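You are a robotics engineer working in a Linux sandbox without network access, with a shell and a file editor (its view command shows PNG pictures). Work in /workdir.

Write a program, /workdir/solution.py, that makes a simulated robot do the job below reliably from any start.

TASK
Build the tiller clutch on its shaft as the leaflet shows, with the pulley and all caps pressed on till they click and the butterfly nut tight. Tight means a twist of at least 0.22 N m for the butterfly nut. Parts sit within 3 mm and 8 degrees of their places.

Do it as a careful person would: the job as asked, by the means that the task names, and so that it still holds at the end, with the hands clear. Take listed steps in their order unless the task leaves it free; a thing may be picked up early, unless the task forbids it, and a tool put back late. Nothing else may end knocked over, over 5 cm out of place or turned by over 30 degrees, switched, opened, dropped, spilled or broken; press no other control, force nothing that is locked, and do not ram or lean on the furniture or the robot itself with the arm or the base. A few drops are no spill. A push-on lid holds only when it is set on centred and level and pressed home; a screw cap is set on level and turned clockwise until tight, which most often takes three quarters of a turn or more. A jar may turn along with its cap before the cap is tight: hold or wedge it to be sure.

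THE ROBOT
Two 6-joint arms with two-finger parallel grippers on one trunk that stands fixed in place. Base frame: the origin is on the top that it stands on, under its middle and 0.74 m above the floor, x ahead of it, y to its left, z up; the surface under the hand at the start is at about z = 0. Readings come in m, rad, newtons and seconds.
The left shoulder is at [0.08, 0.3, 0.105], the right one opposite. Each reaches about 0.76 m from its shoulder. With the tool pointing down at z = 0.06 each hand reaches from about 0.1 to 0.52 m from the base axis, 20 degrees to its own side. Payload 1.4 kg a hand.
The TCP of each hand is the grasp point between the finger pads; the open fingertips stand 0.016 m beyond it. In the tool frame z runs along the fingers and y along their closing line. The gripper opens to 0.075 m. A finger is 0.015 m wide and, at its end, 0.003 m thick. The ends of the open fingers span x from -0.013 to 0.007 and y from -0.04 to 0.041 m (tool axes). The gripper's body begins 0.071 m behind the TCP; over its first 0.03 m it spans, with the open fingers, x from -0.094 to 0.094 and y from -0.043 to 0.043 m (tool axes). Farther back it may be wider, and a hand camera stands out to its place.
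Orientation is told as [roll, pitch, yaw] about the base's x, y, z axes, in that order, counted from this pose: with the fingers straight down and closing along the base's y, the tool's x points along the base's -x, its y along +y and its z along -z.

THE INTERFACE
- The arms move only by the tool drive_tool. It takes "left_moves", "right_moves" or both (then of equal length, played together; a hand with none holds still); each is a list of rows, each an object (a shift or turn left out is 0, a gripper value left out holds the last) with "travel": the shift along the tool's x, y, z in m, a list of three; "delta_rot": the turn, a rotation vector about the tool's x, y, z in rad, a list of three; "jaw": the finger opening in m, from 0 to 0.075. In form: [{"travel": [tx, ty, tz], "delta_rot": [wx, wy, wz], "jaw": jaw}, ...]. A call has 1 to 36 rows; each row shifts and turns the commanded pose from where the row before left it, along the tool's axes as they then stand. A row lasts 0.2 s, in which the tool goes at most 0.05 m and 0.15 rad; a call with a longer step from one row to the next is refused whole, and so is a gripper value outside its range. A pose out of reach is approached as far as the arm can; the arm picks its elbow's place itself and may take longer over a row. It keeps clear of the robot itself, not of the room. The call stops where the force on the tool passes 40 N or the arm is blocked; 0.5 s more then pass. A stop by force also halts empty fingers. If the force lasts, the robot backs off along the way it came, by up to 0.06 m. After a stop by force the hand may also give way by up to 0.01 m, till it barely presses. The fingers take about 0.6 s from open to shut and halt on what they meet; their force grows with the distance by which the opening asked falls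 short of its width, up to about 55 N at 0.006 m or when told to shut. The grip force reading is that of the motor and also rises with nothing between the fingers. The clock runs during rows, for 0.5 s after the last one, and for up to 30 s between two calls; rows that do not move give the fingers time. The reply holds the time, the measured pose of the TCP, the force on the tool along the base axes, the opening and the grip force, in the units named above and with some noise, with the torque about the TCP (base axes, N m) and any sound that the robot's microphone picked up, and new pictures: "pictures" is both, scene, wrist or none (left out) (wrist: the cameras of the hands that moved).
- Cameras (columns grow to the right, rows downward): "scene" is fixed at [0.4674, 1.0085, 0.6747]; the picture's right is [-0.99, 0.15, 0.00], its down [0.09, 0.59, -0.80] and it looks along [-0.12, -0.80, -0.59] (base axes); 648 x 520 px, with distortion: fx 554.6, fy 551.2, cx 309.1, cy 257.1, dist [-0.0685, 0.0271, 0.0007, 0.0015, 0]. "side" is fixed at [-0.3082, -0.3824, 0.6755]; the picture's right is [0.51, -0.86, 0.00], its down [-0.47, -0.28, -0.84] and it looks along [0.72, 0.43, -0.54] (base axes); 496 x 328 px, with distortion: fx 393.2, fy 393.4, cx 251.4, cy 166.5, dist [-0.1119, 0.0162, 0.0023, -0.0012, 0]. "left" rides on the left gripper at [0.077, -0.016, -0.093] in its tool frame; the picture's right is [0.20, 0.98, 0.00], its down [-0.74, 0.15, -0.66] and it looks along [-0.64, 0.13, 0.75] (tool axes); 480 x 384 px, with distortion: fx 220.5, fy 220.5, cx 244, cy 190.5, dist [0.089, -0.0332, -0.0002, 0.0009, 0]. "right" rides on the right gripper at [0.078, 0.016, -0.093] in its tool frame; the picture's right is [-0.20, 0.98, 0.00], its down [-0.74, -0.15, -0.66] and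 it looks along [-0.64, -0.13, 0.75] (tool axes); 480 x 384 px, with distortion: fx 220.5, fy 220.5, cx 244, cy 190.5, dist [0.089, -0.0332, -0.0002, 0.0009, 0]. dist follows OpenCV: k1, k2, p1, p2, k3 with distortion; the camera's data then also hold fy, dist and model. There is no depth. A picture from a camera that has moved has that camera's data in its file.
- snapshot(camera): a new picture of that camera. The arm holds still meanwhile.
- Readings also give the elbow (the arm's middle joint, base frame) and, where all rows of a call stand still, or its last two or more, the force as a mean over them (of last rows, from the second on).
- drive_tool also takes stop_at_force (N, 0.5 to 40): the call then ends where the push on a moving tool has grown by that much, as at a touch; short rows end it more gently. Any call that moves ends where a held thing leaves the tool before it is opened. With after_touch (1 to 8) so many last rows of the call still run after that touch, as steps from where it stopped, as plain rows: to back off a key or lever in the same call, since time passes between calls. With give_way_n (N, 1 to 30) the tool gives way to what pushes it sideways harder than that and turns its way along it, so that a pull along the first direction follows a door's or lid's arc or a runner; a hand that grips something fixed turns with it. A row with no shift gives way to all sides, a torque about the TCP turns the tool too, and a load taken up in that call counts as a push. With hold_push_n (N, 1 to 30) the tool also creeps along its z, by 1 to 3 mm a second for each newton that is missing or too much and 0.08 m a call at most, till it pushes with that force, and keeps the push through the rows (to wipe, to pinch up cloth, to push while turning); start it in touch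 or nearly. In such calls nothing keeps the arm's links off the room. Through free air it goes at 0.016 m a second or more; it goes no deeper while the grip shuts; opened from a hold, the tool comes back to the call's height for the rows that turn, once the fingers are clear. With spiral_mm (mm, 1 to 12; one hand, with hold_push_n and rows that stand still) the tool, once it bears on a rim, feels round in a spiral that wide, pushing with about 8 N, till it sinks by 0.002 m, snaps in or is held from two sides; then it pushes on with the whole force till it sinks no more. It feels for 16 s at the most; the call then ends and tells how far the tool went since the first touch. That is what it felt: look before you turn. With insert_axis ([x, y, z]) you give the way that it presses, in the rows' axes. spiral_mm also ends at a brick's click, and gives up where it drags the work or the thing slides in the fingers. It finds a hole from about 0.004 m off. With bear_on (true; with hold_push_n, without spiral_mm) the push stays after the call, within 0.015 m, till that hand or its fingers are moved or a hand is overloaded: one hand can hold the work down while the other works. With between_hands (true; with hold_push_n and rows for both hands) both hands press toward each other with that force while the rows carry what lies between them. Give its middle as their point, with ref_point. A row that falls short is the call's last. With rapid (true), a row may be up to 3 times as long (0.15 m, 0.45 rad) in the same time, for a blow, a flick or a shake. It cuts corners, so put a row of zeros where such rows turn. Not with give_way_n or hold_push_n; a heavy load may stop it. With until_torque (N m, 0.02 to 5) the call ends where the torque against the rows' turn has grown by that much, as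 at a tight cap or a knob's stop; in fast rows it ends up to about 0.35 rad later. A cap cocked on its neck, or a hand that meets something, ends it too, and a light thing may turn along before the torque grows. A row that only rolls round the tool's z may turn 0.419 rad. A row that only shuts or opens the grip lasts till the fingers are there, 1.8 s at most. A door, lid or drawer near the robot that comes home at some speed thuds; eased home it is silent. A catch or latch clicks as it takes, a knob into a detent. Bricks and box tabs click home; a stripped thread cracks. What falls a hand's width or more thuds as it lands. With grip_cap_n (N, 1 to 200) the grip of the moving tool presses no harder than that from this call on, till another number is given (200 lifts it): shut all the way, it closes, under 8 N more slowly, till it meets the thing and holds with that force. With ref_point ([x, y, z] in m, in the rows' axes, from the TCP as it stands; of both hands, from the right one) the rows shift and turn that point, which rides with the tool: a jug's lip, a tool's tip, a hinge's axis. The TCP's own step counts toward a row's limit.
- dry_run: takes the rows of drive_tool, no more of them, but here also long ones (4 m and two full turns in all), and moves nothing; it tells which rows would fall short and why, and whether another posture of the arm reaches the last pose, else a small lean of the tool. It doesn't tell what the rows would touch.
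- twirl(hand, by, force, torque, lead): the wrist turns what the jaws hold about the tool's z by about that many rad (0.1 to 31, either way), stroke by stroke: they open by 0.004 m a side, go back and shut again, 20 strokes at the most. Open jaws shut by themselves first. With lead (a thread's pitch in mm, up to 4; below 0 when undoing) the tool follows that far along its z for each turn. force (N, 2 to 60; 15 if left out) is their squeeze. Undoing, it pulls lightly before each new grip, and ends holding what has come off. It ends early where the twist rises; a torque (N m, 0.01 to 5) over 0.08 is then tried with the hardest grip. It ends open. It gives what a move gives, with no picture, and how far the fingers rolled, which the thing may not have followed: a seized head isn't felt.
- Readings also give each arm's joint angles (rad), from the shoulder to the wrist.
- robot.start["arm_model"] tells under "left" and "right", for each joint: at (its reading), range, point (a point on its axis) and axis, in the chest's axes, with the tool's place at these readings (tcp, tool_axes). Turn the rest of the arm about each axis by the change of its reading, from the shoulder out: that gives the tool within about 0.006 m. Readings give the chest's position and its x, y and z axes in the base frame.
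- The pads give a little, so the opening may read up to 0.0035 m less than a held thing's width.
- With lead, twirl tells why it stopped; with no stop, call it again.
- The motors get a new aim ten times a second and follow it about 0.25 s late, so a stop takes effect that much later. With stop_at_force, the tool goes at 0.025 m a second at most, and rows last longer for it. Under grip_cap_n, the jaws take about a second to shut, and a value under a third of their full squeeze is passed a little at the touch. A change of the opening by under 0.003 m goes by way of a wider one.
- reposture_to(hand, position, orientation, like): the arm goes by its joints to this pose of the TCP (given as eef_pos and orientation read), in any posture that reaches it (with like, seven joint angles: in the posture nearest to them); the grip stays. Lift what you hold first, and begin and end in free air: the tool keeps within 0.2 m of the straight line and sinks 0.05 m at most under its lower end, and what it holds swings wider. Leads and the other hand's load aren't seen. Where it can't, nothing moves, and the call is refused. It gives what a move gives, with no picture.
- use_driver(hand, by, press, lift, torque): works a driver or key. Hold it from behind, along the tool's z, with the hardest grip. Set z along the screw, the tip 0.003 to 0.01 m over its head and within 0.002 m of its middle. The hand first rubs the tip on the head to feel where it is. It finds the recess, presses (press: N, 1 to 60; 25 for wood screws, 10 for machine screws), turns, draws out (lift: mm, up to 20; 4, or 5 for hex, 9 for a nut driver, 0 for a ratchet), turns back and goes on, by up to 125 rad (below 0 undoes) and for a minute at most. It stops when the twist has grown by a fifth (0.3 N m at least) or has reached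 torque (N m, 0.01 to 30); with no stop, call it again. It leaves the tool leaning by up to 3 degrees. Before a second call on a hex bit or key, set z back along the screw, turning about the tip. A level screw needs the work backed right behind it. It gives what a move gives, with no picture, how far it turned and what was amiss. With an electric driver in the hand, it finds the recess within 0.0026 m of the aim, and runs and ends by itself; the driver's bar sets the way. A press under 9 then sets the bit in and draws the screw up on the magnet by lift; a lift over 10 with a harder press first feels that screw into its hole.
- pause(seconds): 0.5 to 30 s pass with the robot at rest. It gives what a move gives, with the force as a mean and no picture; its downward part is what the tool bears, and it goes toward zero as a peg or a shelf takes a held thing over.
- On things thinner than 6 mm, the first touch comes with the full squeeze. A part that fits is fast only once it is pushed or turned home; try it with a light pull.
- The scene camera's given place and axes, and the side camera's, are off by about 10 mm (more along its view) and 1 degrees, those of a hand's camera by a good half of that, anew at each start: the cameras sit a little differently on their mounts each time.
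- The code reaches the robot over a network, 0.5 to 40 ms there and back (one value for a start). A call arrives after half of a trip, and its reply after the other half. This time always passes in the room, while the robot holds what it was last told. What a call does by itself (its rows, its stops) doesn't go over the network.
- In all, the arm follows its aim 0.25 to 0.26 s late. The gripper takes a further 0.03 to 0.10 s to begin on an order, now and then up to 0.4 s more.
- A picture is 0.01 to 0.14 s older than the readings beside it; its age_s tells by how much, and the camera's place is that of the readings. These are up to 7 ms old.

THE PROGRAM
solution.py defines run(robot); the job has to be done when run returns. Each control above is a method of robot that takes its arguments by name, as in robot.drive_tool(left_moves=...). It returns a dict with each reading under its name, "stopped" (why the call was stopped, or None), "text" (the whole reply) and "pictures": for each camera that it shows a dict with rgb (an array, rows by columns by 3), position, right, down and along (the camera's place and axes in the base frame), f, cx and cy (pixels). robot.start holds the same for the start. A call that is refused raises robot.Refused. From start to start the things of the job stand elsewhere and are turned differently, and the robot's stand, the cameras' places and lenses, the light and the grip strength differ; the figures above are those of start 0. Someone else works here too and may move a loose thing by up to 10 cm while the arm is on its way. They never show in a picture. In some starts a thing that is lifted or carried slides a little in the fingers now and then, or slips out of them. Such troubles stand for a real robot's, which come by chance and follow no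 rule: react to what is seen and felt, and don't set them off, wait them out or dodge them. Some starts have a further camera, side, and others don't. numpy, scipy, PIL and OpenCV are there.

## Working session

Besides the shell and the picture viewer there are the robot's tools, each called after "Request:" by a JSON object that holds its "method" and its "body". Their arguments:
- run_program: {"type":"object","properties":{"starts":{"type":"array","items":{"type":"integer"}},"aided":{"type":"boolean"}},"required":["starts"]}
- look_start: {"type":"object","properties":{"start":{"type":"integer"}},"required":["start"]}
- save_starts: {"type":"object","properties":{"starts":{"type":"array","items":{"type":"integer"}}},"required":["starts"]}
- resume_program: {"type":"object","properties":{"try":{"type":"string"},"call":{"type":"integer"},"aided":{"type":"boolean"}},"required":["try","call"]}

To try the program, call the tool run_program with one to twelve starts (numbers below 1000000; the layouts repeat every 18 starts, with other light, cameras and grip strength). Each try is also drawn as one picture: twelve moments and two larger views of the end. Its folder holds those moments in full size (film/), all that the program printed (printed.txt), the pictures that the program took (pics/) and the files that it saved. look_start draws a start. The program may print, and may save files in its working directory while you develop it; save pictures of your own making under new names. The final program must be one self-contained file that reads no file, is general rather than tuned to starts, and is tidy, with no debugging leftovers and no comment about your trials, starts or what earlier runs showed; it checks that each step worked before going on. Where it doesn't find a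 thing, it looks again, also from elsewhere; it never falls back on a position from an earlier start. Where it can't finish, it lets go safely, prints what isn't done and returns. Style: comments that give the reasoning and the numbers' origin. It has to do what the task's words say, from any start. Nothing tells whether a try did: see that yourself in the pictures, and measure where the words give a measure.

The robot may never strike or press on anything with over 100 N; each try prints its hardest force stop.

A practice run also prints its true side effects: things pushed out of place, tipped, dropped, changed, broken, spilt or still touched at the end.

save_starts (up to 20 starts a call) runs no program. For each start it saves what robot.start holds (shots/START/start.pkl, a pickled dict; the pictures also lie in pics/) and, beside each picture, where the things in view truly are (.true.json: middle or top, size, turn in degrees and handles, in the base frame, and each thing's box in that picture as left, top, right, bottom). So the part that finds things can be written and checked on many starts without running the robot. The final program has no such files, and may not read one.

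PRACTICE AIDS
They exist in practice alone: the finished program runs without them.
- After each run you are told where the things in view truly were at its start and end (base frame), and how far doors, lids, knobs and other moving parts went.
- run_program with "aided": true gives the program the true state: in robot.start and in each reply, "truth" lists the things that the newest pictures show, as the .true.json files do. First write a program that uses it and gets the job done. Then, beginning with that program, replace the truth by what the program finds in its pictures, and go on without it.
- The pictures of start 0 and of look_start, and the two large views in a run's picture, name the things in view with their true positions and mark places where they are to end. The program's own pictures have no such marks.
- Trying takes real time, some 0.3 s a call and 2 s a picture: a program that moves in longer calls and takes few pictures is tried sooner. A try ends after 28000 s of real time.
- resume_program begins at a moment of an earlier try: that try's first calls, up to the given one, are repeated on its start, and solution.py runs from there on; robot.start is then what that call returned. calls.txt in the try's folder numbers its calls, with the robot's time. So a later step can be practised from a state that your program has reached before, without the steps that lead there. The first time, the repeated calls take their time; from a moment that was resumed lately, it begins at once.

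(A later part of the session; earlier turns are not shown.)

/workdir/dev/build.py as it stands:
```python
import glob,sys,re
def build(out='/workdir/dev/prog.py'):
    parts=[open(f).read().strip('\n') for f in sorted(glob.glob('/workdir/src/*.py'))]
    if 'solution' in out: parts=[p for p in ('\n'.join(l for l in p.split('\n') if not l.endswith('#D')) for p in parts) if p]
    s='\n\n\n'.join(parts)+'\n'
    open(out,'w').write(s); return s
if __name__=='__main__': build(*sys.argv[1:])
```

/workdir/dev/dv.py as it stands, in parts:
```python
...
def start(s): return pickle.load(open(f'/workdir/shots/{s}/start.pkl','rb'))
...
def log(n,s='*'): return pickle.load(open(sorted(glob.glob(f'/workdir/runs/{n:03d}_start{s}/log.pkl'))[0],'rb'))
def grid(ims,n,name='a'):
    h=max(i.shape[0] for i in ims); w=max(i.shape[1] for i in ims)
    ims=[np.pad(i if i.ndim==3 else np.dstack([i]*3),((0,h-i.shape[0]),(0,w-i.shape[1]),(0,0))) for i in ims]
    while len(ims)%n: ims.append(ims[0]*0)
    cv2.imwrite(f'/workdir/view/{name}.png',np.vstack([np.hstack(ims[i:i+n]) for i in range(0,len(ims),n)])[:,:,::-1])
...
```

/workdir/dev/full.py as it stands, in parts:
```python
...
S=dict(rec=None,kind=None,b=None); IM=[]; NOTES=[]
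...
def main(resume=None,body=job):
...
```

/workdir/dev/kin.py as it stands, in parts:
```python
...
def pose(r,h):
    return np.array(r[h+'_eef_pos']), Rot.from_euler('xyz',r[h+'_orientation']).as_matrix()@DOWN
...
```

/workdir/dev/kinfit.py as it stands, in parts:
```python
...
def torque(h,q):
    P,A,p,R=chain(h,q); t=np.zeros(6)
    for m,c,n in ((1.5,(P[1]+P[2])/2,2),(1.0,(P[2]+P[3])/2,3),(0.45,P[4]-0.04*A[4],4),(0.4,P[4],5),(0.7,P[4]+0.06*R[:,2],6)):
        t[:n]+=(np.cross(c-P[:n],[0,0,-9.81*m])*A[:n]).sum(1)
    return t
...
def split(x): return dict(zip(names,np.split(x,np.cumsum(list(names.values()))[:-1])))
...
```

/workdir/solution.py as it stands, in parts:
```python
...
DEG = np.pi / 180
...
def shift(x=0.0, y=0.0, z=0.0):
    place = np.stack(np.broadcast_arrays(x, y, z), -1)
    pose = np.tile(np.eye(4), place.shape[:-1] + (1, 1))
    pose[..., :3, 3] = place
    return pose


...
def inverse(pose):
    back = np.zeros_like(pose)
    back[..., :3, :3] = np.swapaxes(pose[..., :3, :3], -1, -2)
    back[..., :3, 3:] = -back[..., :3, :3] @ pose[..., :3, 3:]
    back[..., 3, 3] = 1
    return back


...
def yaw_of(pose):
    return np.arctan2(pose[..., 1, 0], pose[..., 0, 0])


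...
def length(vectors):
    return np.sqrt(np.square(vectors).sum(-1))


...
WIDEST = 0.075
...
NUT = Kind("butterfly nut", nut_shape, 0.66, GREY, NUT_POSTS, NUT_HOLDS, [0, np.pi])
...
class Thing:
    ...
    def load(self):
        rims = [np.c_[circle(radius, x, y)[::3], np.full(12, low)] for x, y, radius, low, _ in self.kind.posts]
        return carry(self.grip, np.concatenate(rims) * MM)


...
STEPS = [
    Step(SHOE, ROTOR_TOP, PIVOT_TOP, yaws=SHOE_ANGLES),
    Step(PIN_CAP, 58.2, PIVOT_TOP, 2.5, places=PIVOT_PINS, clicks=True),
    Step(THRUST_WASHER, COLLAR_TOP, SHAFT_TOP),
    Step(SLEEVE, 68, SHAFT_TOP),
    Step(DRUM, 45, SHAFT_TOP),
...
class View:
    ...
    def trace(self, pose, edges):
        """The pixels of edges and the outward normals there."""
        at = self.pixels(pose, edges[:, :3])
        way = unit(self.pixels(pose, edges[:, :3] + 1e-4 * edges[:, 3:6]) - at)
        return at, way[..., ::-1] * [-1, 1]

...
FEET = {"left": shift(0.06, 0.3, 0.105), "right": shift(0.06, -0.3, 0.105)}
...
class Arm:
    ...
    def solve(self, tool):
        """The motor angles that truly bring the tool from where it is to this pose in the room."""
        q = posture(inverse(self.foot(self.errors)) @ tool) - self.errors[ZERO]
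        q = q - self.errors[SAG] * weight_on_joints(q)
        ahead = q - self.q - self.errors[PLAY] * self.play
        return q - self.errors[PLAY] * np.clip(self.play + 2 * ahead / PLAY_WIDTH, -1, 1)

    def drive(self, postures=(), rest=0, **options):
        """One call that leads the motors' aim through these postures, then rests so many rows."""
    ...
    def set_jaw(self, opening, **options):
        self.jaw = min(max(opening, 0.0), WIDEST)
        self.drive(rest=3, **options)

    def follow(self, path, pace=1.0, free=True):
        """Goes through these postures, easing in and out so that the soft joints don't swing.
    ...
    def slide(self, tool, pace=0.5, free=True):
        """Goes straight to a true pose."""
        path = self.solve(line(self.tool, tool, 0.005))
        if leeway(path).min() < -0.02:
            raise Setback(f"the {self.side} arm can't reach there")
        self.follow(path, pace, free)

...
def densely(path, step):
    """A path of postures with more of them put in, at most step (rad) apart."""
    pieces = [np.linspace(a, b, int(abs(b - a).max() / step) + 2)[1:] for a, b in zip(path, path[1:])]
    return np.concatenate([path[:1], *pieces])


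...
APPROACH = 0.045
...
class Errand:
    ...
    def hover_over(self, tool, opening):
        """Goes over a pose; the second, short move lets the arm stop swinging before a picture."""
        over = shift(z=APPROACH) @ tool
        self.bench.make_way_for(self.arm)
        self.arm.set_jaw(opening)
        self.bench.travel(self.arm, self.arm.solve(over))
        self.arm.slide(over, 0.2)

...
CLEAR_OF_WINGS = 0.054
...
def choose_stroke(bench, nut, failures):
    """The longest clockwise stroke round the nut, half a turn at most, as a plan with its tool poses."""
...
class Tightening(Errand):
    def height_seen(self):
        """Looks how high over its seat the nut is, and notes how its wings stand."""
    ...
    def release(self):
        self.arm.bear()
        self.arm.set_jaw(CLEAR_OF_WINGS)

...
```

View /workdir/runs/058_start152/film.png

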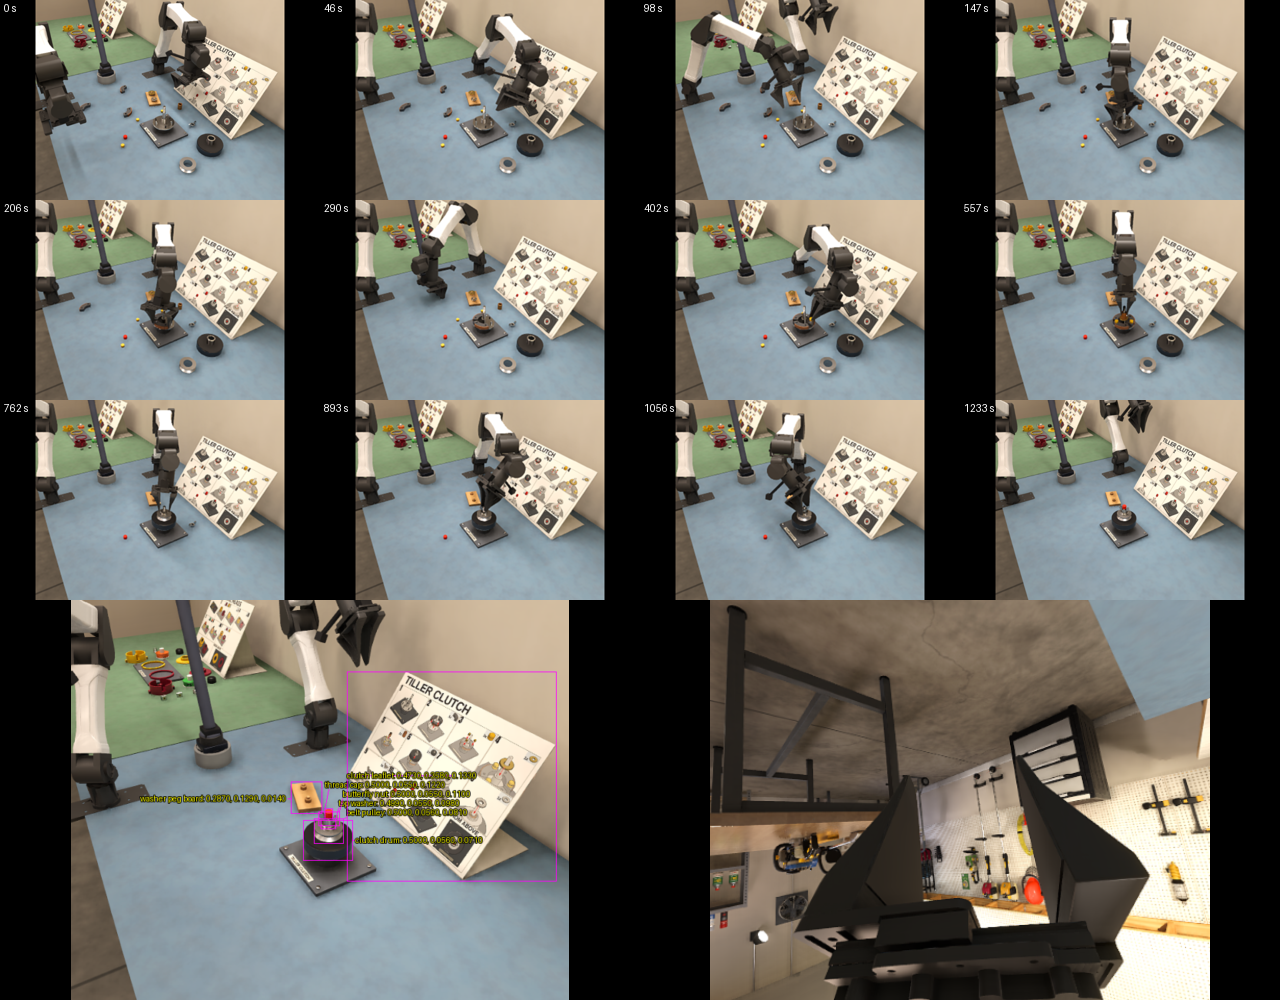

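```bash
cd /workdir; for d in runs/05[347]_*; do l=$(grep " stroke " $d/trace.txt | tail -1 | cut -c1-140); [ -n "$l" ] && echo "$(basename $d) $l"; done; grep -H "fell short\|doesn't go on\|can't get there" runs/05[0-8]_*/printed.txt | grep -v start143 | cut -c1-140; cd dev; python3 - <<'EOF'
from dv import *
ims=[]
for s in range(148,160):
    im=cv2.imread(sorted(glob.glob(f'/workdir/runs/058_start{s}/film/*.png'))[-1])[:,:,::-1]; im=np.ascontiguousarray(cv2.resize(im,(390,312),interpolation=cv2.INTER_AREA)); cv2.putText(im,str(s),(4,16),0,.5,(255,255,0)); ims.append(im)
grid(ims,4)
EOF
```

```text
053_start124   432 stroke 21 0.0168 [-1.   0.  -0.2] [ 0.17  0.06 -0.09] stopped in row 6 (right hand): the torque grew by the amount 
053_start125   471 stroke 21 0.0164 [-1.  -0.4  1.8] [ 0.11 -0.21 -0.02] stopped in row 13 (left hand): the torque grew by the amount 
053_start126   405 stroke 24 0.0378 [0.3 0.5 0.2] [-0.03  0.11 -0.13] stopped in row 3 (left hand): the torque grew by the amount  
053_start127   536 stroke 20 0.0382 [ 0.   1.6 -0.3] [-0.02  0.24 -0.06] stopped in row 7 (right hand): the torque grew by the amount 
053_start129   451 stroke 26 0.0165 [0.6 0.7 0.8] [-0.1  -0.22 -0.01] stopped in row 3 (right hand): the torque grew by the amount 
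053_start131   472 stroke 22 0.0362 [-0.4  0.2  0. ] [ 0.18  0.13 -0.07] stopped in row 11 (right hand): the torque grew by the amoun 
053_start132   398 stroke 26 0.0382 [ 1.1  0.7 -0.5] [-0.23 -0.12 -0.08] stopped in row 3 (left hand): the torque grew by the amount  
053_start135   457 stroke 23 0.0167 [ 0.6 -0.2  0.6] [ 0.06  0.1  -0.04] stopped in row 4 (right hand): the torque grew by the amount 
054_start136   406 stroke 26 0.0234 [-1.8  0.4  0.4] [-0.25 -0.7   0.31] stopped in row 4 (right hand): the torque grew by the amount 
054_start137   447 stroke 20 0.0168 [-0.3  1.2 -0.3] [ 0.11  0.04 -0.11] stopped in row 9 (left hand): the torque grew by the amount  
054_start138   446 stroke 22 0.0163 [-0.3  1.8 -1.5] [ 0.01 -0.02 -0.04] stopped in row 3 (left hand): the torque grew by the amount  
054_start139   425 stroke 26 0.038 [ 0.1 -0.2  0.3] [ 0.06  0.01 -0.05] stopped in row 4 (left hand): the torque grew by the amount  
054_start140   412 stroke 22 0.003 [-1.1 -0.5 -3.2] [ 0.07 -0.19 -0.03] stopped in row 9 (right hand): the torque grew by the amount 
054_start141   569 stroke 19 0.0164 [ 1.5 -0.3  1.8] [ 0.04 -0.02 -0.03] stopped in row 13 (left hand): the torque grew by the amount 
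054_start142   395 stroke 21 0.0165 [-0.9 -1.2 -0.5] [ 0.14  0.07 -0.09] stopped in row 9 (right hand): the torque grew by the amount 
054_start144   462 stroke 23 0.0165 [-1.2  0.3  1.1] [-0.11 -0.07 -0.02] stopped in row 6 (left hand): the torque grew by the amount  
054_start145   494 stroke 19 0.0164 [0.7 0.  0.4] [ 0.05  0.05 -0.05] stopped in row 10 (right hand): the torque grew by the amoun 
054_start146   414 stroke 21 0.0383 [-0.5 -0.5  0.3] [ 0.03  0.05 -0.1 ] stopped in row 3 (right hand): the torque grew by the amount 
054_start147   413 stroke 26 0.026 [ 0.2 -1.8  0.2] [ 0.03  0.05 -0.02] stopped in row 2 (right hand): the torque grew by the amount 
057_start143   493 stroke 21 0.0162 [ 0.1 -0.1  1. ] [ 0.08 -0.03 -0.06] stopped in row 14 (left hand): the torque grew by the amount 
runs/050_start115/printed.txt:Trying again, as the pulley doesn't go on.
runs/050_start116/printed.txt:Trying again, as the pulley doesn't go on.
runs/050_start120/printed.txt:Trying again, as the left arm can't get there.
runs/050_start120/printed.txt:Trying again, as the pulley doesn't go on.
runs/050_start123/printed.txt:Trying again, as the pulley doesn't go on.
runs/051_start120/printed.txt:516 thread cap doesn't go on.
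runs/051_start123/printed.txt:244 pin cap doesn't go on.
runs/051_start123/printed.txt:474 pulley doesn't go on.
runs/053_start134/printed.txt:145 right arm can't get there.
runs/053_start134/printed.txt:164 right arm can't get there.
runs/053_start134/printed.txt:181 right arm can't get there.
runs/054_start141/printed.txt:149 shoe doesn't go on.
runs/058_start152/printed.txt:Trying again, as the left arm didn't get through (it fell short).
runs/058_start152/printed.txt:Trying again, as the right arm can't get there.
runs/058_start159/printed.txt:Trying again, as the shoe doesn't go on.
runs/058_start159/printed.txt:Trying again, as the right arm didn't get through (it fell short).
```

View /workdir/view/a.png

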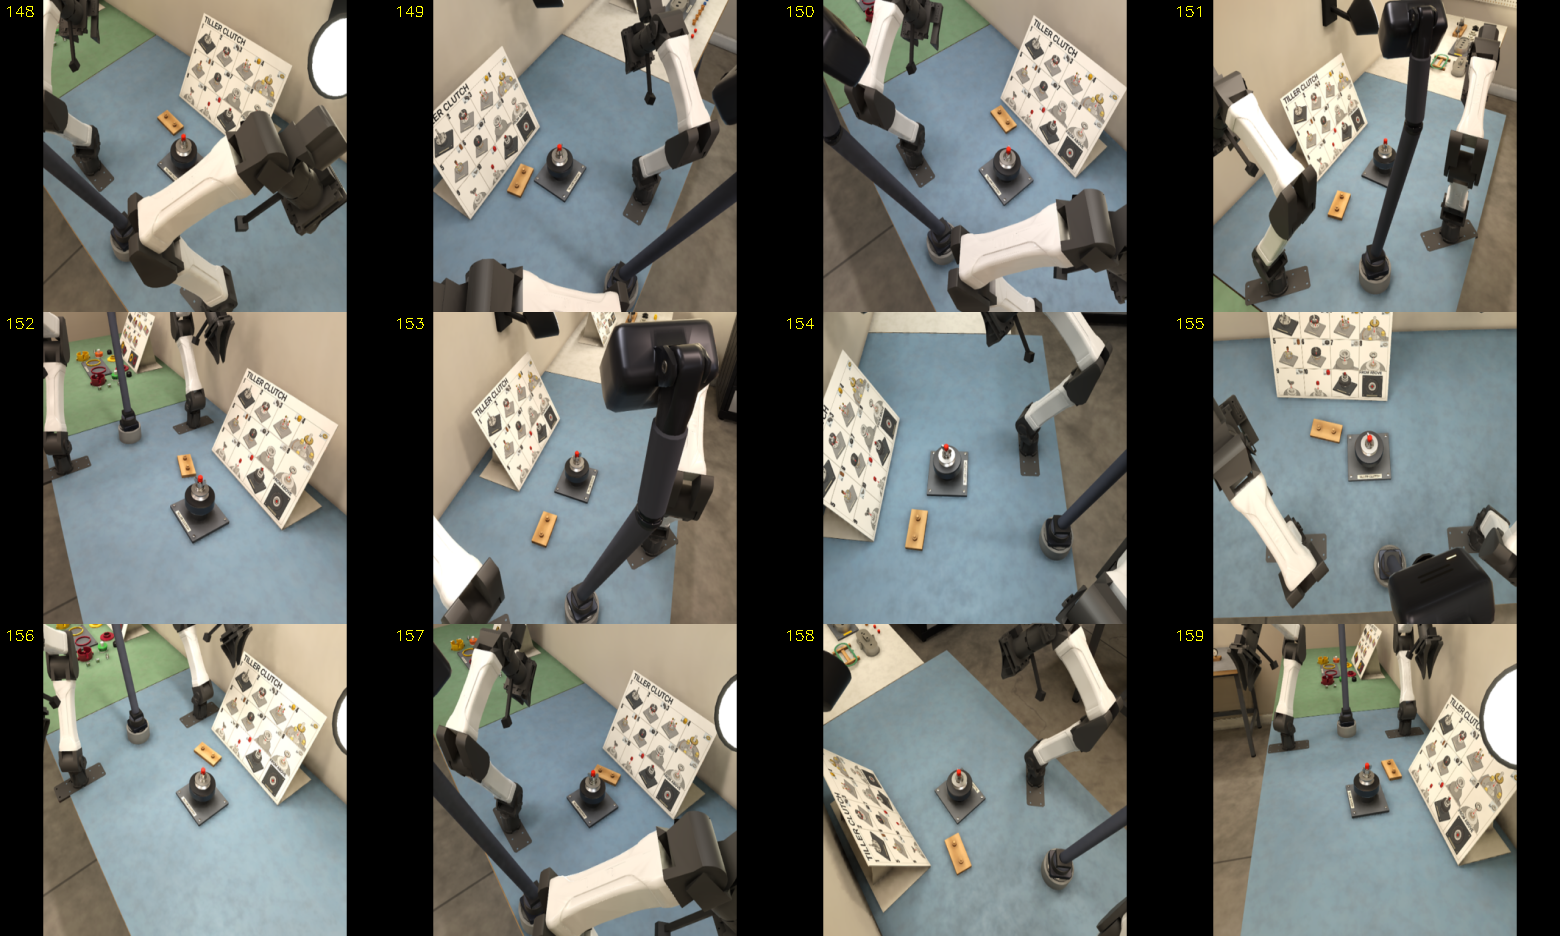

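```bash
cd /workdir/dev; cat > t87.py <<'EOF'
from dv import *
for r0,s in ((54,140),(54,136),(54,147),(54,141),(53,125),(54,139)):
    L=log(r0,s); I=[i for i,r in enumerate(L) if 'until_torque' in r.get('args',{})]; print(s,len(I))
    for i in I[-4:]:
        r=L[i]; a=[k[:-6] for k in r['args'] if k.endswith('_moves')][0]
        print('  ',r['n'],r['args']['until_torque'],'before',L[i-1][a+'_opening'],L[i-1][a+'_wrist_torque'],'after',r[a+'_opening'],r[a+'_wrist_torque'],(r['stopped'] or '')[:18],r.get('heard') or '')
print(r['stopped']); print([k for k in r]); 
EOF
python3 t87.py; for d in ../runs/04[2-8]_* ../runs/051_*; do [ -f $d/trace.txt ] && grep " stroke " $d/trace.txt | tail -3 | grep " T\[" | sed -E 's/\[[^]]*\] \[[^]]*\]//; s/\(.*amoun.? ?//; s/stopped in//; s/ t0//; s/T\[[^]]*\]//; s/[0-9]+ stroke//' | tr -s ' ' | tr '\n' '|' | sed "s/^/$(basename $d) /; s/$/\n/"; done | head -50
```

```text
140 14
   397 0.15 before 0.0168 [-0.01, -0.08, -0.08] after 0.0168 [0.02, -0.1, 0.0]  
   402 0.15 before 0.0171 [-0.04, -0.06, 0.01] after 0.0171 [0.05, -0.03, 0.05]  
   407 0.15 before 0.0171 [-0.08, 0.05, 0.0] after 0.0171 [0.03, 0.01, -0.02] stopped in row 14  
   412 0.38 before 0.0222 [0.12, -0.37, -0.05] after 0.003 [0.07, -0.19, -0.03] stopped in row 9 ( 
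136 13
   391 0.15 before 0.0168 [-0.01, 0.04, 0.0] after 0.0168 [0.0, -0.06, 0.03]  
   396 0.15 before 0.0168 [0.01, -0.04, 0.03] after 0.0168 [0.01, 0.02, 0.08]  
   401 0.15 before 0.0168 [0.01, 0.07, 0.01] after 0.0172 [0.02, 0.01, -0.03] stopped in row 21  
   406 0.38 before 0.0241 [0.0, -0.76, 0.15] after 0.0234 [-0.25, -0.7, 0.31] stopped in row 4 ( 
147 14
   398 0.15 before 0.0172 [-0.03, -0.05, -0.01] after 0.017 [0.08, -0.04, 0.04]  
   403 0.15 before 0.0169 [-0.07, 0.02, -0.02] after 0.0169 [0.07, -0.12, 0.07]  
   408 0.15 before 0.0169 [0.0, 0.0, 0.08] after 0.0169 [-0.01, 0.0, -0.03] stopped in row 6 ( 
   413 0.38 before 0.026 [-0.05, 0.15, 0.02] after 0.026 [0.03, 0.05, -0.02] stopped in row 2 ( 
141 18
   554 0.15 before 0.0377 [-0.1, 0.02, 0.02] after 0.0372 [0.0, -0.01, 0.07]  
   559 0.15 before 0.0169 [-0.03, 0.06, 0.0] after 0.0168 [0.0, 0.06, 0.06]  
   564 0.15 before 0.0169 [-0.01, 0.05, 0.04] after 0.0169 [0.08, 0.0, -0.01] stopped in row 12  
   569 0.38 before 0.0164 [-0.02, 0.05, -0.05] after 0.0164 [0.04, -0.02, -0.03] stopped in row 13  
125 14
   456 0.15 before 0.017 [-0.05, -0.07, 0.04] after 0.017 [-0.01, 0.01, 0.03]  
   461 0.15 before 0.0172 [-0.03, 0.02, 0.04] after 0.017 [0.02, 0.0, 0.04]  
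   466 0.15 before 0.017 [-0.1, 0.02, 0.02] after 0.017 [0.07, 0.03, 0.0] stopped in row 14  
   471 0.38 before 0.0357 [-0.12, -0.09, -0.06] after 0.0164 [0.11, -0.21, -0.02] stopped in row 13  
139 14
   410 0.15 before 0.0389 [0.04, -0.04, -0.01] after 0.0386 [0.01, -0.2, 0.05]  
   415 0.15 before 0.0386 [0.0, 0.03, 0.02] after 0.0384 [-0.07, -0.19, 0.05]  
   420 0.15 before 0.0386 [0.0, 0.08, 0.0] after 0.0386 [-0.08, -0.13, -0.04] stopped in row 3 ( 
   425 0.38 before 0.038 [0.02, 0.15, -0.04] after 0.038 [0.06, 0.01, -0.05] stopped in row 4 ( 
stopped in row 4 (left hand): the torque grew by the amount asked; the commanded pose is now the measured one
['stopped', 'text', 'clock', 'left_eef_pos', 'left_orientation', 'left_contact_force', 'left_wrist_torque', 'left_opening', 'left_grip_force', 'left_joint angles', 'left_elbow', 'right_eef_pos', 'right_orientation', 'right_contact_force', 'right_wrist_torque', 'right_opening', 'right_grip_force', 'right_joint angles', 'right_elbow', "left joints allow a turn about the tool's z of", 'chest position', 'chest axes', 'stopped in row 4 (left hand)', 'pictures', 'name', 'args', 'tag', 'n']
042_start72  24 0.0172 y106| 24 0.0172 row 23 y-72| 24 0.0167 row 5 y-122|
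042_start73  20 0.0169 y-6| 20 0.0169 row 13 y-131| 20 0.0163 row 9 y-141|
042_start75  26 0.0168 y97| 26 0.0168 row 10 y63| 26 0.0166 row 13 y7|
042_start80  18 0.0169 y78| 18 0.0263 row 12 y-1| 18 0.0164 row 17 y-100|
042_start82  26 0.017 y134| 26 0.017 row 3 y119| 26 0.0266 row 2 y119|
042_start85  26 0.0169 y-92| 26 0.0169 row 24 y104| 26 0.0166 row 9 y42|
042_start89  22 0.0168 y-92| 22 0.017 row 15 y145| 22 0.0374 row 9 y94|
045_start86  22 0.0172 y-29| 22 0.0174 row 14 y-157| 22 0.0165 row 13 y175|
045_start88  21 0.0173 y-23| 21 0.0335 row 6 y-61| 21 0.0166 row 4 y-89|
047_start108  24 0.017 y99| 24 0.017 row 23 y-73| 24 0.0166 row 5 y-126|
048_start5  22 0.0171 y-30| 22 0.0171 row 11 y-127| 22 0.0168 row 6 y-152|
051_start115  23 0.017 y151| 23 0.017 row 15 y26| 23 0.0377 row 8 y-24|
051_start119  20 0.0168 y89| 20 0.0168 row 10 y-13| 20 0.0168 row 8 y-50|
051_start120  21 0.017 y95| 21 0.0173 row 8 y9| 21 0.0163 row 7 y-23|
051_start123  19 0.0168 y97| 19 0.033 row 15 y-4| 19 0.0164 row 13 y-74|
```

```bash
cd /workdir/dev; grep -H "== ck.*\(thread cap\|tighten\)" ../runs/054_start{136,140,147}/trace.txt; cat > probe.py <<'EOF'
from full import *
import full
CK={'054_start147':None,'054_start136':None,'054_start140':None}
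for k in CK: CK[k]=[int(l.split()[2]) for l in open(f'/workdir/runs/{k}/trace.txt') if l.startswith('==') and 'thread cap' in l][0]
def nut_truth():
    return [t for t in S['rec'].log[-1]['truth'] if 'nut' in t['name']][0]
def probe(b,limit=.62,far=14):
    nut=[t for t in b.things if t.fitted and t.kind is NUT][0]; plan=choose_stroke(b,nut,[]); e=Tightening(b,STEPS[7],plan); a=e.arm
    stroke=nut.pose@e.grasp; S['kind']=NUT.name; S['arm']=a.side
    e.hover_over(stroke[len(stroke)//2],WIDEST); e.height_seen()
    off=np.array([(yaw_of(inverse(nut.pose)@t)/DEG+45)%90-45 for t in stroke[:-8]]); i=abs(off).argmin()
    a.jaw=CLEAR_OF_WINGS; a.slide(stroke[len(stroke)//2]); path=a.solve(stroke); m=len(stroke)//2
    a.follow(path[np.linspace(m,i,abs(m-i)+1).astype(int)]); y0=nut_truth()['yaw']; a.set_jaw(0,grip_cap_n=200); out=[]
    print('grip',a.opening,'yaw',y0,nut_truth()['yaw'])
    for k,q in enumerate(densely(path[i:],.03)):
        a.drive([q+a.bias],rest=2); r=(a.tool-b.base)[:3,3]; tz=a.torque[2]+np.cross(r,a.force)[2]; turned=-((nut_truth()['yaw']-y0+180)%360-180)
        out.append(f'{turned:.1f}:{tz:.2f}')
        if abs(tz)>limit or turned>far: break
    print(*out,S['rec'].log[-1].get('heard')); e.release(); a.slide(shift(z=APPROACH)@a.tool)
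def run(robot):
    for k,n in CK.items():
        r=[r for r in pickle.load(open(f'/workdir/runs/{k}/log.pkl','rb')) if r.get('n',1e9)<=n and 'left_eef_pos' in r][-1]
        if all(length(np.subtract(r[s+'_eef_pos'],robot.start[s+'_eef_pos']))<.003 for s in FEET): return full.main((k,n),probe)(robot)
    print('no match')
EOF
python3 build.py; python3 -c "import probe; print(probe.CK)"; for s in 136 140 147; do n=$(grep "== ck.*thread cap" ../runs/054_start$s/trace.txt | cut -d' ' -f3); sed -n "$((n-1)),${n}p" ../runs/054_start$s/calls.txt; done; echo "import sys; sys.path.insert(0,'/workdir/dev'); from probe import run" > ../solution.py
```

```text
../runs/054_start136/trace.txt:== ck 337 tighten 544
../runs/054_start136/trace.txt:== ck 412 thread cap 802
../runs/054_start140/trace.txt:== ck 338 tighten 547
../runs/054_start140/trace.txt:== ck 418 thread cap 802
../runs/054_start147/trace.txt:== ck 339 tighten 531
../runs/054_start147/trace.txt:== ck 419 thread cap 799
{'054_start147': 419, '054_start136': 412, '054_start140': 418}
411 801.6 s drive_tool
412 801.6 s snapshot
417 801.6 s drive_tool
418 801.6 s snapshot
418 799.2 s drive_tool
419 799.2 s snapshot
```

```bash
cd /workdir; cat solution.py; echo ----; cat dev/probe.py; echo ----; cat src/87_nut.py
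```

```text
import sys; sys.path.insert(0,'/workdir/dev'); from probe import run
----
from full import *
import full
CK={'054_start147':None,'054_start136':None,'054_start140':None}
for k in CK: CK[k]=[int(l.split()[2]) for l in open(f'/workdir/runs/{k}/trace.txt') if l.startswith('==') and 'thread cap' in l][0]
def nut_truth():
    return [t for t in S['rec'].log[-1]['truth'] if 'nut' in t['name']][0]
def probe(b,limit=.62,far=14):
    nut=[t for t in b.things if t.fitted and t.kind is NUT][0]; plan=choose_stroke(b,nut,[]); e=Tightening(b,STEPS[7],plan); a=e.arm
    stroke=nut.pose@e.grasp; S['kind']=NUT.name; S['arm']=a.side
    e.hover_over(stroke[len(stroke)//2],WIDEST); e.height_seen()
    off=np.array([(yaw_of(inverse(nut.pose)@t)/DEG+45)%90-45 for t in stroke[:-8]]); i=abs(off).argmin()
    a.jaw=CLEAR_OF_WINGS; a.slide(stroke[len(stroke)//2]); path=a.solve(stroke); m=len(stroke)//2
    a.follow(path[np.linspace(m,i,abs(m-i)+1).astype(int)]); y0=nut_truth()['yaw']; a.set_jaw(0,grip_cap_n=200); out=[]
    print('grip',a.opening,'yaw',y0,nut_truth()['yaw'])
    for k,q in enumerate(densely(path[i:],.03)):
        a.drive([q+a.bias],rest=2); r=(a.tool-b.base)[:3,3]; tz=a.torque[2]+np.cross(r,a.force)[2]; turned=-((nut_truth()['yaw']-y0+180)%360-180)
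        out.append(f'{turned:.1f}:{tz:.2f}')
        if abs(tz)>limit or turned>far: break
    print(*out,S['rec'].log[-1].get('heard')); e.release(); a.slide(shift(z=APPROACH)@a.tool)
def run(robot):
    for k,n in CK.items():
        r=[r for r in pickle.load(open(f'/workdir/runs/{k}/log.pkl','rb')) if r.get('n',1e9)<=n and 'left_eef_pos' in r][-1]
        if all(length(np.subtract(r[s+'_eef_pos'],robot.start[s+'_eef_pos']))<.003 for s in FEET): return full.main((k,n),probe)(robot)
    print('no match')
----
# --------------------------------------------------------------------------------------------
# The butterfly nut. Over the shaft the hand can't always point straight down, so it swings
# round the shaft as it is, stroke by stroke. Closing fingers turn the nut to a grip on its hub
# or on its wing tips, however it stands.
# --------------------------------------------------------------------------------------------

# The wings span 39 mm.
CLEAR_OF_WINGS = 0.054
THREAD_PITCH = 1.5 * MM
# The nut runs with 0.04 N m. Readings err by up to 0.1 N m, hence the margin over 0.22 N m.
SEATED, TIGHT = 0.15, 0.38
STROKE_ROWS = 25
HUB = Hold(18, 3)


def choose_stroke(bench, nut, failures):
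    """The longest clockwise stroke round the nut, half a turn at most, as a plan with its tool poses."""
    headings = -np.arange(2 * STROKE_ROWS) * np.pi / STROKE_ROWS
    grasps = turn(Z, headings)[:, None] @ HUB.grasps
    strokes = (np.arange(len(headings))[:, None] + np.arange(STROKE_ROWS + 1)) % len(headings)
    plans = []
    for arm in bench.workers:
        cost = strain(arm, nut.pose @ grasps, bench.solids([nut], close=True), CLEAR_OF_WINGS, APPROACH)
        cost = np.maximum.accumulate(cost[strokes], 1) - np.arange(STROKE_ROWS + 1)[:, None]
        cost += 3 * reluctance(bench, arm, failures, cost.shape)
        first, rows, grasp = np.unravel_index(cost.argmin(), cost.shape)
        plans.append(Plan(cost.min(), nut, arm, HUB, grasps[strokes[first, : rows + 1], grasp]))
    return min(plans, key=lambda plan: plan.strain)


class Tightening(Errand):
    def height_seen(self):
        """Looks how high over its seat the nut is, and notes how its wings stand."""
        bench, nut = self.bench, self.thing
        self.arm.set_jaw(WIDEST)
        view = self.arm.look()
        seat = bench.base_in(view) @ inverse(bench.base) @ nut.pose
        doubt = spread([0.4 * MM, 0.4 * MM, 2 * MM], [0.01, 0.01, 0.05])
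        fits = []
        for yaw in np.arange(0, np.pi, 10 * DEG):
            poses = seat @ flat(0, 0, yaw, np.arange(-3, 12) * MM)
            fits.append(view.fit(NUT.outline, poses[view.scan(NUT.outline, poses).argmax()], doubt, (2, 2)))
        fit = max(fits, key=lambda fit: fit.score)
        note("verify", view, NUT.outline, seat, fit)  #D
        nut.pose = nut.pose @ turn(Z, yaw_of(inverse(seat) @ fit.pose))
        return (fit.pose - seat)[Z, 3]

    def carry_out(self):
        """Runs the nut down with a light grip; once it is seated, one stroke with a firm grip tightens it."""
        arm, stroke = self.arm, self.thing.pose @ self.grasp
        middle = len(stroke) // 2
        self.hover_over(stroke[middle], WIDEST)
        height = max(self.height_seen(), 0)
        arm.jaw = CLEAR_OF_WINGS
        arm.slide(shift(z=height) @ stroke[middle])
        squeeze, torque = 20, SEATED
        for _ in range(40):
            path = arm.solve(shift(z=height) @ stroke)
            arm.follow(path[length(path - arm.q).argmin() :: -1])
            arm.set_jaw(0, grip_cap_n=squeeze)
            stopped = arm.drive((path + arm.bias + arm.give(path, 3))[1:], until_torque=torque)
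            note("stroke", len(stroke), arm.opening, arm.force, arm.torque, stopped[:60])  #D
            self.release()
            height = max(height - THREAD_PITCH * len(stroke) / STROKE_ROWS / 2, 0)
            if "torque" in stopped:
                if torque == TIGHT:
                    break
                squeeze, torque = 200, TIGHT
        else:
            raise Setback("the butterfly nut doesn't come tight")
        at = length(path - arm.q).argmin()
        arm.follow(path[np.linspace(at, middle, abs(at - middle) + 1).astype(int)])
        arm.slide(shift(z=APPROACH) @ stroke[middle])
        if self.height_seen() > 3 * MM:
            raise Setback("the butterfly nut is tight, but seems to be short of its seat")

    def release(self):
        self.arm.bear()
        self.arm.set_jaw(CLEAR_OF_WINGS)

    def back_off(self):
        self.release()
        super().back_off()
```

Request:
{"method": "resume_program", "body": {"try": "054_start140", "call": 418, "aided": true}}

```text
start 140: the program ran to its end; ended at 830 s after 24 calls; force stops 0; side effects: none; picture: runs/059_start140/film.png
truly, at the start (base frame, m): clutch shoe middle [0.144, -0.162, 0.007], turned -103.0 degrees; clutch shoe middle [0.26, -0.089, 0.007], turned 140.0 degrees; clutch shoe middle [0.092, -0.058, 0.007], turned -59.0 degrees; thrust washer middle [0.327, 0.008, 0.023], turned -58.0 degrees; bearing sleeve middle [0.443, -0.512, 0.014], turned 131.0 degrees; clutch drum middle [0.508, -0.187, 0.025], turned -32.0 degrees; top washer middle [0.356, -0.04, 0.023], turned -58.0 degrees; pin cap middle [0.033, 0.06, 0.005], turned 126.0 degrees; pin cap middle [0.449, -0.034, 0.005], turned -132.0 degrees; pin cap middle [0.427, -0.059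, 0.005], turned -50.0 degrees; belt pulley middle [0.241, -0.312, 0.009], turned -104.0 degrees; butterfly nut middle [0.539, -0.377, 0.011], turned -129.0 degrees; thread cap middle [0.599, -0.391, 0.007], turned 48.0 degrees; washer peg board middle [0.342, -0.016, 0.014], turned -58.0 degrees; clutch leaflet middle [0.646, -0.047, 0.133], turned -44.0 degrees
truly, at the end (base frame, m): clutch shoe middle [0.334, -0.19, 0.052], turned 140.0 degrees; clutch shoe middle [0.385, -0.198, 0.052], turned 19.0 degrees; clutch shoe middle [0.353, -0.238, 0.052], turned -99.0 degrees; thrust washer middle [0.357, -0.209, 0.068], turned -124.0 degrees; bearing sleeve middle [0.357, -0.208, 0.083], turned 164.0 degrees; clutch drum middle [0.356, -0.208, 0.071], turned -15.0 degrees; top washer middle [0.357, -0.208, 0.098], turned -79.0 degrees; belt pulley middle [0.356, -0.208, 0.081], turned -53.0 degrees; butterfly nut middle [0.357, -0.209, 0.11], turned -154.0 degrees; thread cap middle [0.599, -0.391, 0.007], turned 48.0 degrees; washer peg board middle [0.341, -0.016, 0.014], turned -58.0 degrees; clutch leaflet middle [0.646, -0.047, 0.133], turned -44.0 degrees
grip 0.0168 yaw -139.0 -139.0
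-0.0:0.01 -0.0:0.04 1.0:0.09 2.0:0.05 4.0:0.06 5.0:0.09 7.0:0.12 8.0:0.11 9.0:0.11 11.0:0.11 12.0:0.10 13.0:0.12 15.0:0.17 None
```

```bash
cd /workdir; cat dev/t87.py; for r in runs/054_start*; do echo $r; grep -a stroke $r/trace.txt | tail -4 | cut -c1-200; done; cat dev/full.py; cat dev/rs.sh
```

```text
from dv import *
for r0,s in ((54,140),(54,136),(54,147),(54,141),(53,125),(54,139)):
    L=log(r0,s); I=[i for i,r in enumerate(L) if 'until_torque' in r.get('args',{})]; print(s,len(I))
    for i in I[-4:]:
        r=L[i]; a=[k[:-6] for k in r['args'] if k.endswith('_moves')][0]
        print('  ',r['n'],r['args']['until_torque'],'before',L[i-1][a+'_opening'],L[i-1][a+'_wrist_torque'],'after',r[a+'_opening'],r[a+'_wrist_torque'],(r['stopped'] or '')[:18],r.get('heard') or '')
print(r['stopped']); print([k for k in r]); 
runs/054_start136
  391 stroke 26 0.0168 [ 1.2 -0.1  3.8] [ 0.   -0.06  0.03]  
  396 stroke 26 0.0168 [ 1.6 -0.3  4.3] [0.01 0.02 0.08]  
  401 stroke 26 0.0172 [ 0.5 -0.3 -0.5] [ 0.02  0.01 -0.03] stopped in row 21 (right hand): the torque grew by the amoun 
  406 stroke 26 0.0234 [-1.8  0.4  0.4] [-0.25 -0.7   0.31] stopped in row 4 (right hand): the torque grew by the amount 
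runs/054_start137
  432 stroke 20 0.0168 [-0.2  0.2  2.4] [0.   0.03 0.03]  
  437 stroke 20 0.0168 [-2.9  0.6  0.3] [-0.02 -0.03  0.03]  
  442 stroke 20 0.0332 [-0.6 -0.3  1.3] [-0.02 -0.02  0.04] stopped in row 14 (left hand): the torque grew by the amount 
  447 stroke 20 0.0168 [-0.3  1.2 -0.3] [ 0.11  0.04 -0.11] stopped in row 9 (left hand): the torque grew by the amount  
runs/054_start138
  431 stroke 22 0.0169 [-2.7  0.1 -0.2] [0.   0.03 0.08]  
  436 stroke 22 0.0169 [-3.7 -0.7  0. ] [ 0.04 -0.08  0.04]  
  441 stroke 22 0.0171 [-0.5 -0.4  0. ] [-0.02  0.   -0.04] stopped in row 3 (left hand): the torque grew by the amount  
  446 stroke 22 0.0163 [-0.3  1.8 -1.5] [ 0.01 -0.02 -0.04] stopped in row 3 (left hand): the torque grew by the amount  
runs/054_start139
  410 stroke 26 0.0386 [-1.9 -0.2  2.3] [ 0.01 -0.2   0.05]  
  415 stroke 26 0.0384 [ 1.4 -2.   2.7] [-0.07 -0.19  0.05]  
  420 stroke 26 0.0386 [0.5 0.2 1. ] [-0.08 -0.13 -0.04] stopped in row 3 (left hand): the torque grew by the amount  
  425 stroke 26 0.038 [ 0.1 -0.2  0.3] [ 0.06  0.01 -0.05] stopped in row 4 (left hand): the torque grew by the amount  
runs/054_start140
  397 stroke 22 0.0168 [-0.7  0.3  1.3] [ 0.02 -0.1   0.  ]  
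  402 stroke 22 0.0171 [-1.4 -1.5 -0.9] [ 0.05 -0.03  0.05]  
  407 stroke 22 0.0171 [ 2.  -0.1  0.3] [ 0.03  0.01 -0.02] stopped in row 14 (right hand): the torque grew by the amoun 
  412 stroke 22 0.003 [-1.1 -0.5 -3.2] [ 0.07 -0.19 -0.03] stopped in row 9 (right hand): the torque grew by the amount 
runs/054_start141
  554 stroke 19 0.0372 [0.8 0.  2.3] [ 0.   -0.01  0.07]  
  559 stroke 19 0.0168 [-1.9  0.8  0.7] [0.   0.06 0.06]  
  564 stroke 19 0.0169 [-0.4 -1.3  2. ] [ 0.08  0.   -0.01] stopped in row 12 (left hand): the torque grew by the amount 
  569 stroke 19 0.0164 [ 1.5 -0.3  1.8] [ 0.04 -0.02 -0.03] stopped in row 13 (left hand): the torque grew by the amount 
runs/054_start142
  380 stroke 21 0.0169 [ 0.3 -1.3  0.3] [-0.04  0.11  0.04]  
  385 stroke 21 0.0169 [-1.1 -1.6  1.4] [-0.01  0.09  0.05]  
  390 stroke 21 0.0169 [-0.1  0.   1.2] [ 0.01  0.   -0.04] stopped in row 12 (right hand): the torque grew by the amoun 
  395 stroke 21 0.0165 [-0.9 -1.2 -0.5] [ 0.14  0.07 -0.09] stopped in row 9 (right hand): the torque grew by the amount 
runs/054_start143
runs/054_start144
  447 stroke 23 0.0171 [-1.3  0.3  0.9] [0.01 0.1  0.06]  
  452 stroke 23 0.0171 [-2.7 -0.2  0.8] [-0.09  0.05  0.12]  
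  457 stroke 23 0.0171 [-0.7 -0.4  0. ] [-0.02  0.03 -0.03] stopped in row 3 (left hand): the torque grew by the amount  
  462 stroke 23 0.0165 [-1.2  0.3  1.1] [-0.11 -0.07 -0.02] stopped in row 6 (left hand): the torque grew by the amount  
runs/054_start145
  479 stroke 19 0.0167 [-1.5 -2.9  1.5] [-0.01  0.02  0.06]  
  484 stroke 19 0.017 [1.4 0.5 2. ] [-0.13  0.09  0.08]  
  489 stroke 19 0.0375 [1.6 0.9 0.1] [0.05 0.03 0.01] stopped in row 14 (right hand): the torque grew by the amoun 
  494 stroke 19 0.0164 [0.7 0.  0.4] [ 0.05  0.05 -0.05] stopped in row 10 (right hand): the torque grew by the amoun 
runs/054_start146
  399 stroke 21 0.0172 [-1.6 -2.5  0.5] [ 0.03 -0.1   0.07]  
  404 stroke 21 0.0172 [-1.2 -3.2  1.7] [-0.07  0.05  0.1 ]  
  409 stroke 21 0.0168 [0.6 1.6 2.2] [ 0.01 -0.01 -0.03] stopped in row 18 (right hand): the torque grew by the amoun 
  414 stroke 21 0.0383 [-0.5 -0.5  0.3] [ 0.03  0.05 -0.1 ] stopped in row 3 (right hand): the torque grew by the amount 
runs/054_start147
  398 stroke 26 0.017 [ 1.5 -0.1  3.7] [ 0.08 -0.04  0.04]  
  403 stroke 26 0.0169 [-0.2  0.   2.2] [ 0.07 -0.12  0.07]  
  408 stroke 26 0.0169 [-0.6  0.9  3.1] [-0.01  0.   -0.03] stopped in row 6 (right hand): the torque grew by the amount 
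  413 stroke 26 0.026 [ 0.2 -1.8  0.2] [ 0.03  0.05 -0.02] stopped in row 2 (right hand): the torque grew by the amount 
from harness import *
NAMES={'shoe':'clutch shoe','drum':'clutch drum','pulley':'belt pulley'}
S=dict(rec=None,kind=None,b=None); IM=[]; NOTES=[]
def near_truth():
    b,rec=S['b'],S['rec']; a=S.get('arm'); T=[t for t in rec.log[-1].get('truth',[]) if t['name']==NAMES.get(S['kind'],S['kind'])]
    if not T or not a: return ''
    p=[x for x in b.arms if x.side==a][0].tool[:3,3]; t=min(T,key=lambda t:length(t['centre']-p)); return f"T{np.round(np.array(t['centre'])*1000).astype(int)} y{t['yaw']:.0f} t{t.get('tilt')}"
def note(tag,*a):
    if tag=='plan': S['kind'],S['arm']=a[:2]
    if a and isinstance(a[0],View):
        v,sh,g,f=a; im=crop(v,[(sh,f.pose)],150,1.0 if tag=='base' else 1.7,text=f"{S['rec'].n} {tag} {f.score:.2f}"); IM.append(im); NOTES.append((S['rec'].n,tag,S['kind'],g,f.pose,f.score,im,v.pose,v.arm.tool,v.arm.side,np.packbits(v.clear)))
        a=(np.round(between(g,f.pose)*K6,1),round(f.score,2))
    print(' ' if tag!='plan' else '',S['rec'].n,tag,*a,near_truth() if tag not in('base','plan') else '',file=S['f'],flush=True)
def say(*a): print(S['rec'].n,'!',*a,file=S['f'],flush=True); (a[0]!='search' and 'emul' not in a[0]) and print(S['rec'].n,' '.join(map(str,a)).replace('Trying again, as the ','')[:300 if 'File' in a[0] else 90])
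prog.note=note; prog.print=say
def ck(b,name):
    n=S['rec'].n; pickle.dump(b,open(f'ck{n}.pkl','wb')); print('== ck',n,name,round(max(r.get('clock',0) for r in S['rec'].log[-3:])),file=S['f'],flush=True)
def job(b,upto=None):
    for step in STEPS:
        while sum(t.fitted and t.kind is step.kind for t in b.things)<len(step.seats): ck(b,step.kind.name); fit_part(b,step)
        if step.kind is NUT and not getattr(b,'tight',0): ck(b,'tighten'); S['kind']=NUT.name; S['arm']='left'; tighten(b,[t for t in b.things if t.fitted and t.kind is NUT][0],step); b.tight=1
        if step.kind is upto: return
    ck(b,'done')
    for a in b.arms: b.park(a)
    print('DONE clicks',b.link.clicks)
def main(resume=None,body=job):
    def run(robot):
        rec=S['rec']=Rec(robot); S['f']=open('trace.txt','w'); NOTES.clear()
        try:
            if resume: b=S['b']=restore(rec,*resume)
            else:
                b=S['b']=Bench(rec); b.get_bearings(); ck(b,'bearings'); b.search({s.kind:len(s.seats) for s in STEPS},20)
            body(b)
        except Setback as e: say('GAVE UP',e)
        except Exception: say(traceback.format_exc()[-600:])
        pickle.dump(rec.log,open('log.pkl','wb')); pickle.dump(NOTES,open('notes.pkl','wb'))
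    return run
# rs.sh run n : make solution.py resume from a checkpoint; no args: from the start
cd /workdir/dev && python3 build.py
if [ -z "$1" ]; then A=""; else A="resume=('$1',$2)"; fi
echo "import sys; sys.path.insert(0,'/workdir/dev'); import full; run=full.main($A)" > /workdir/solution.py
```

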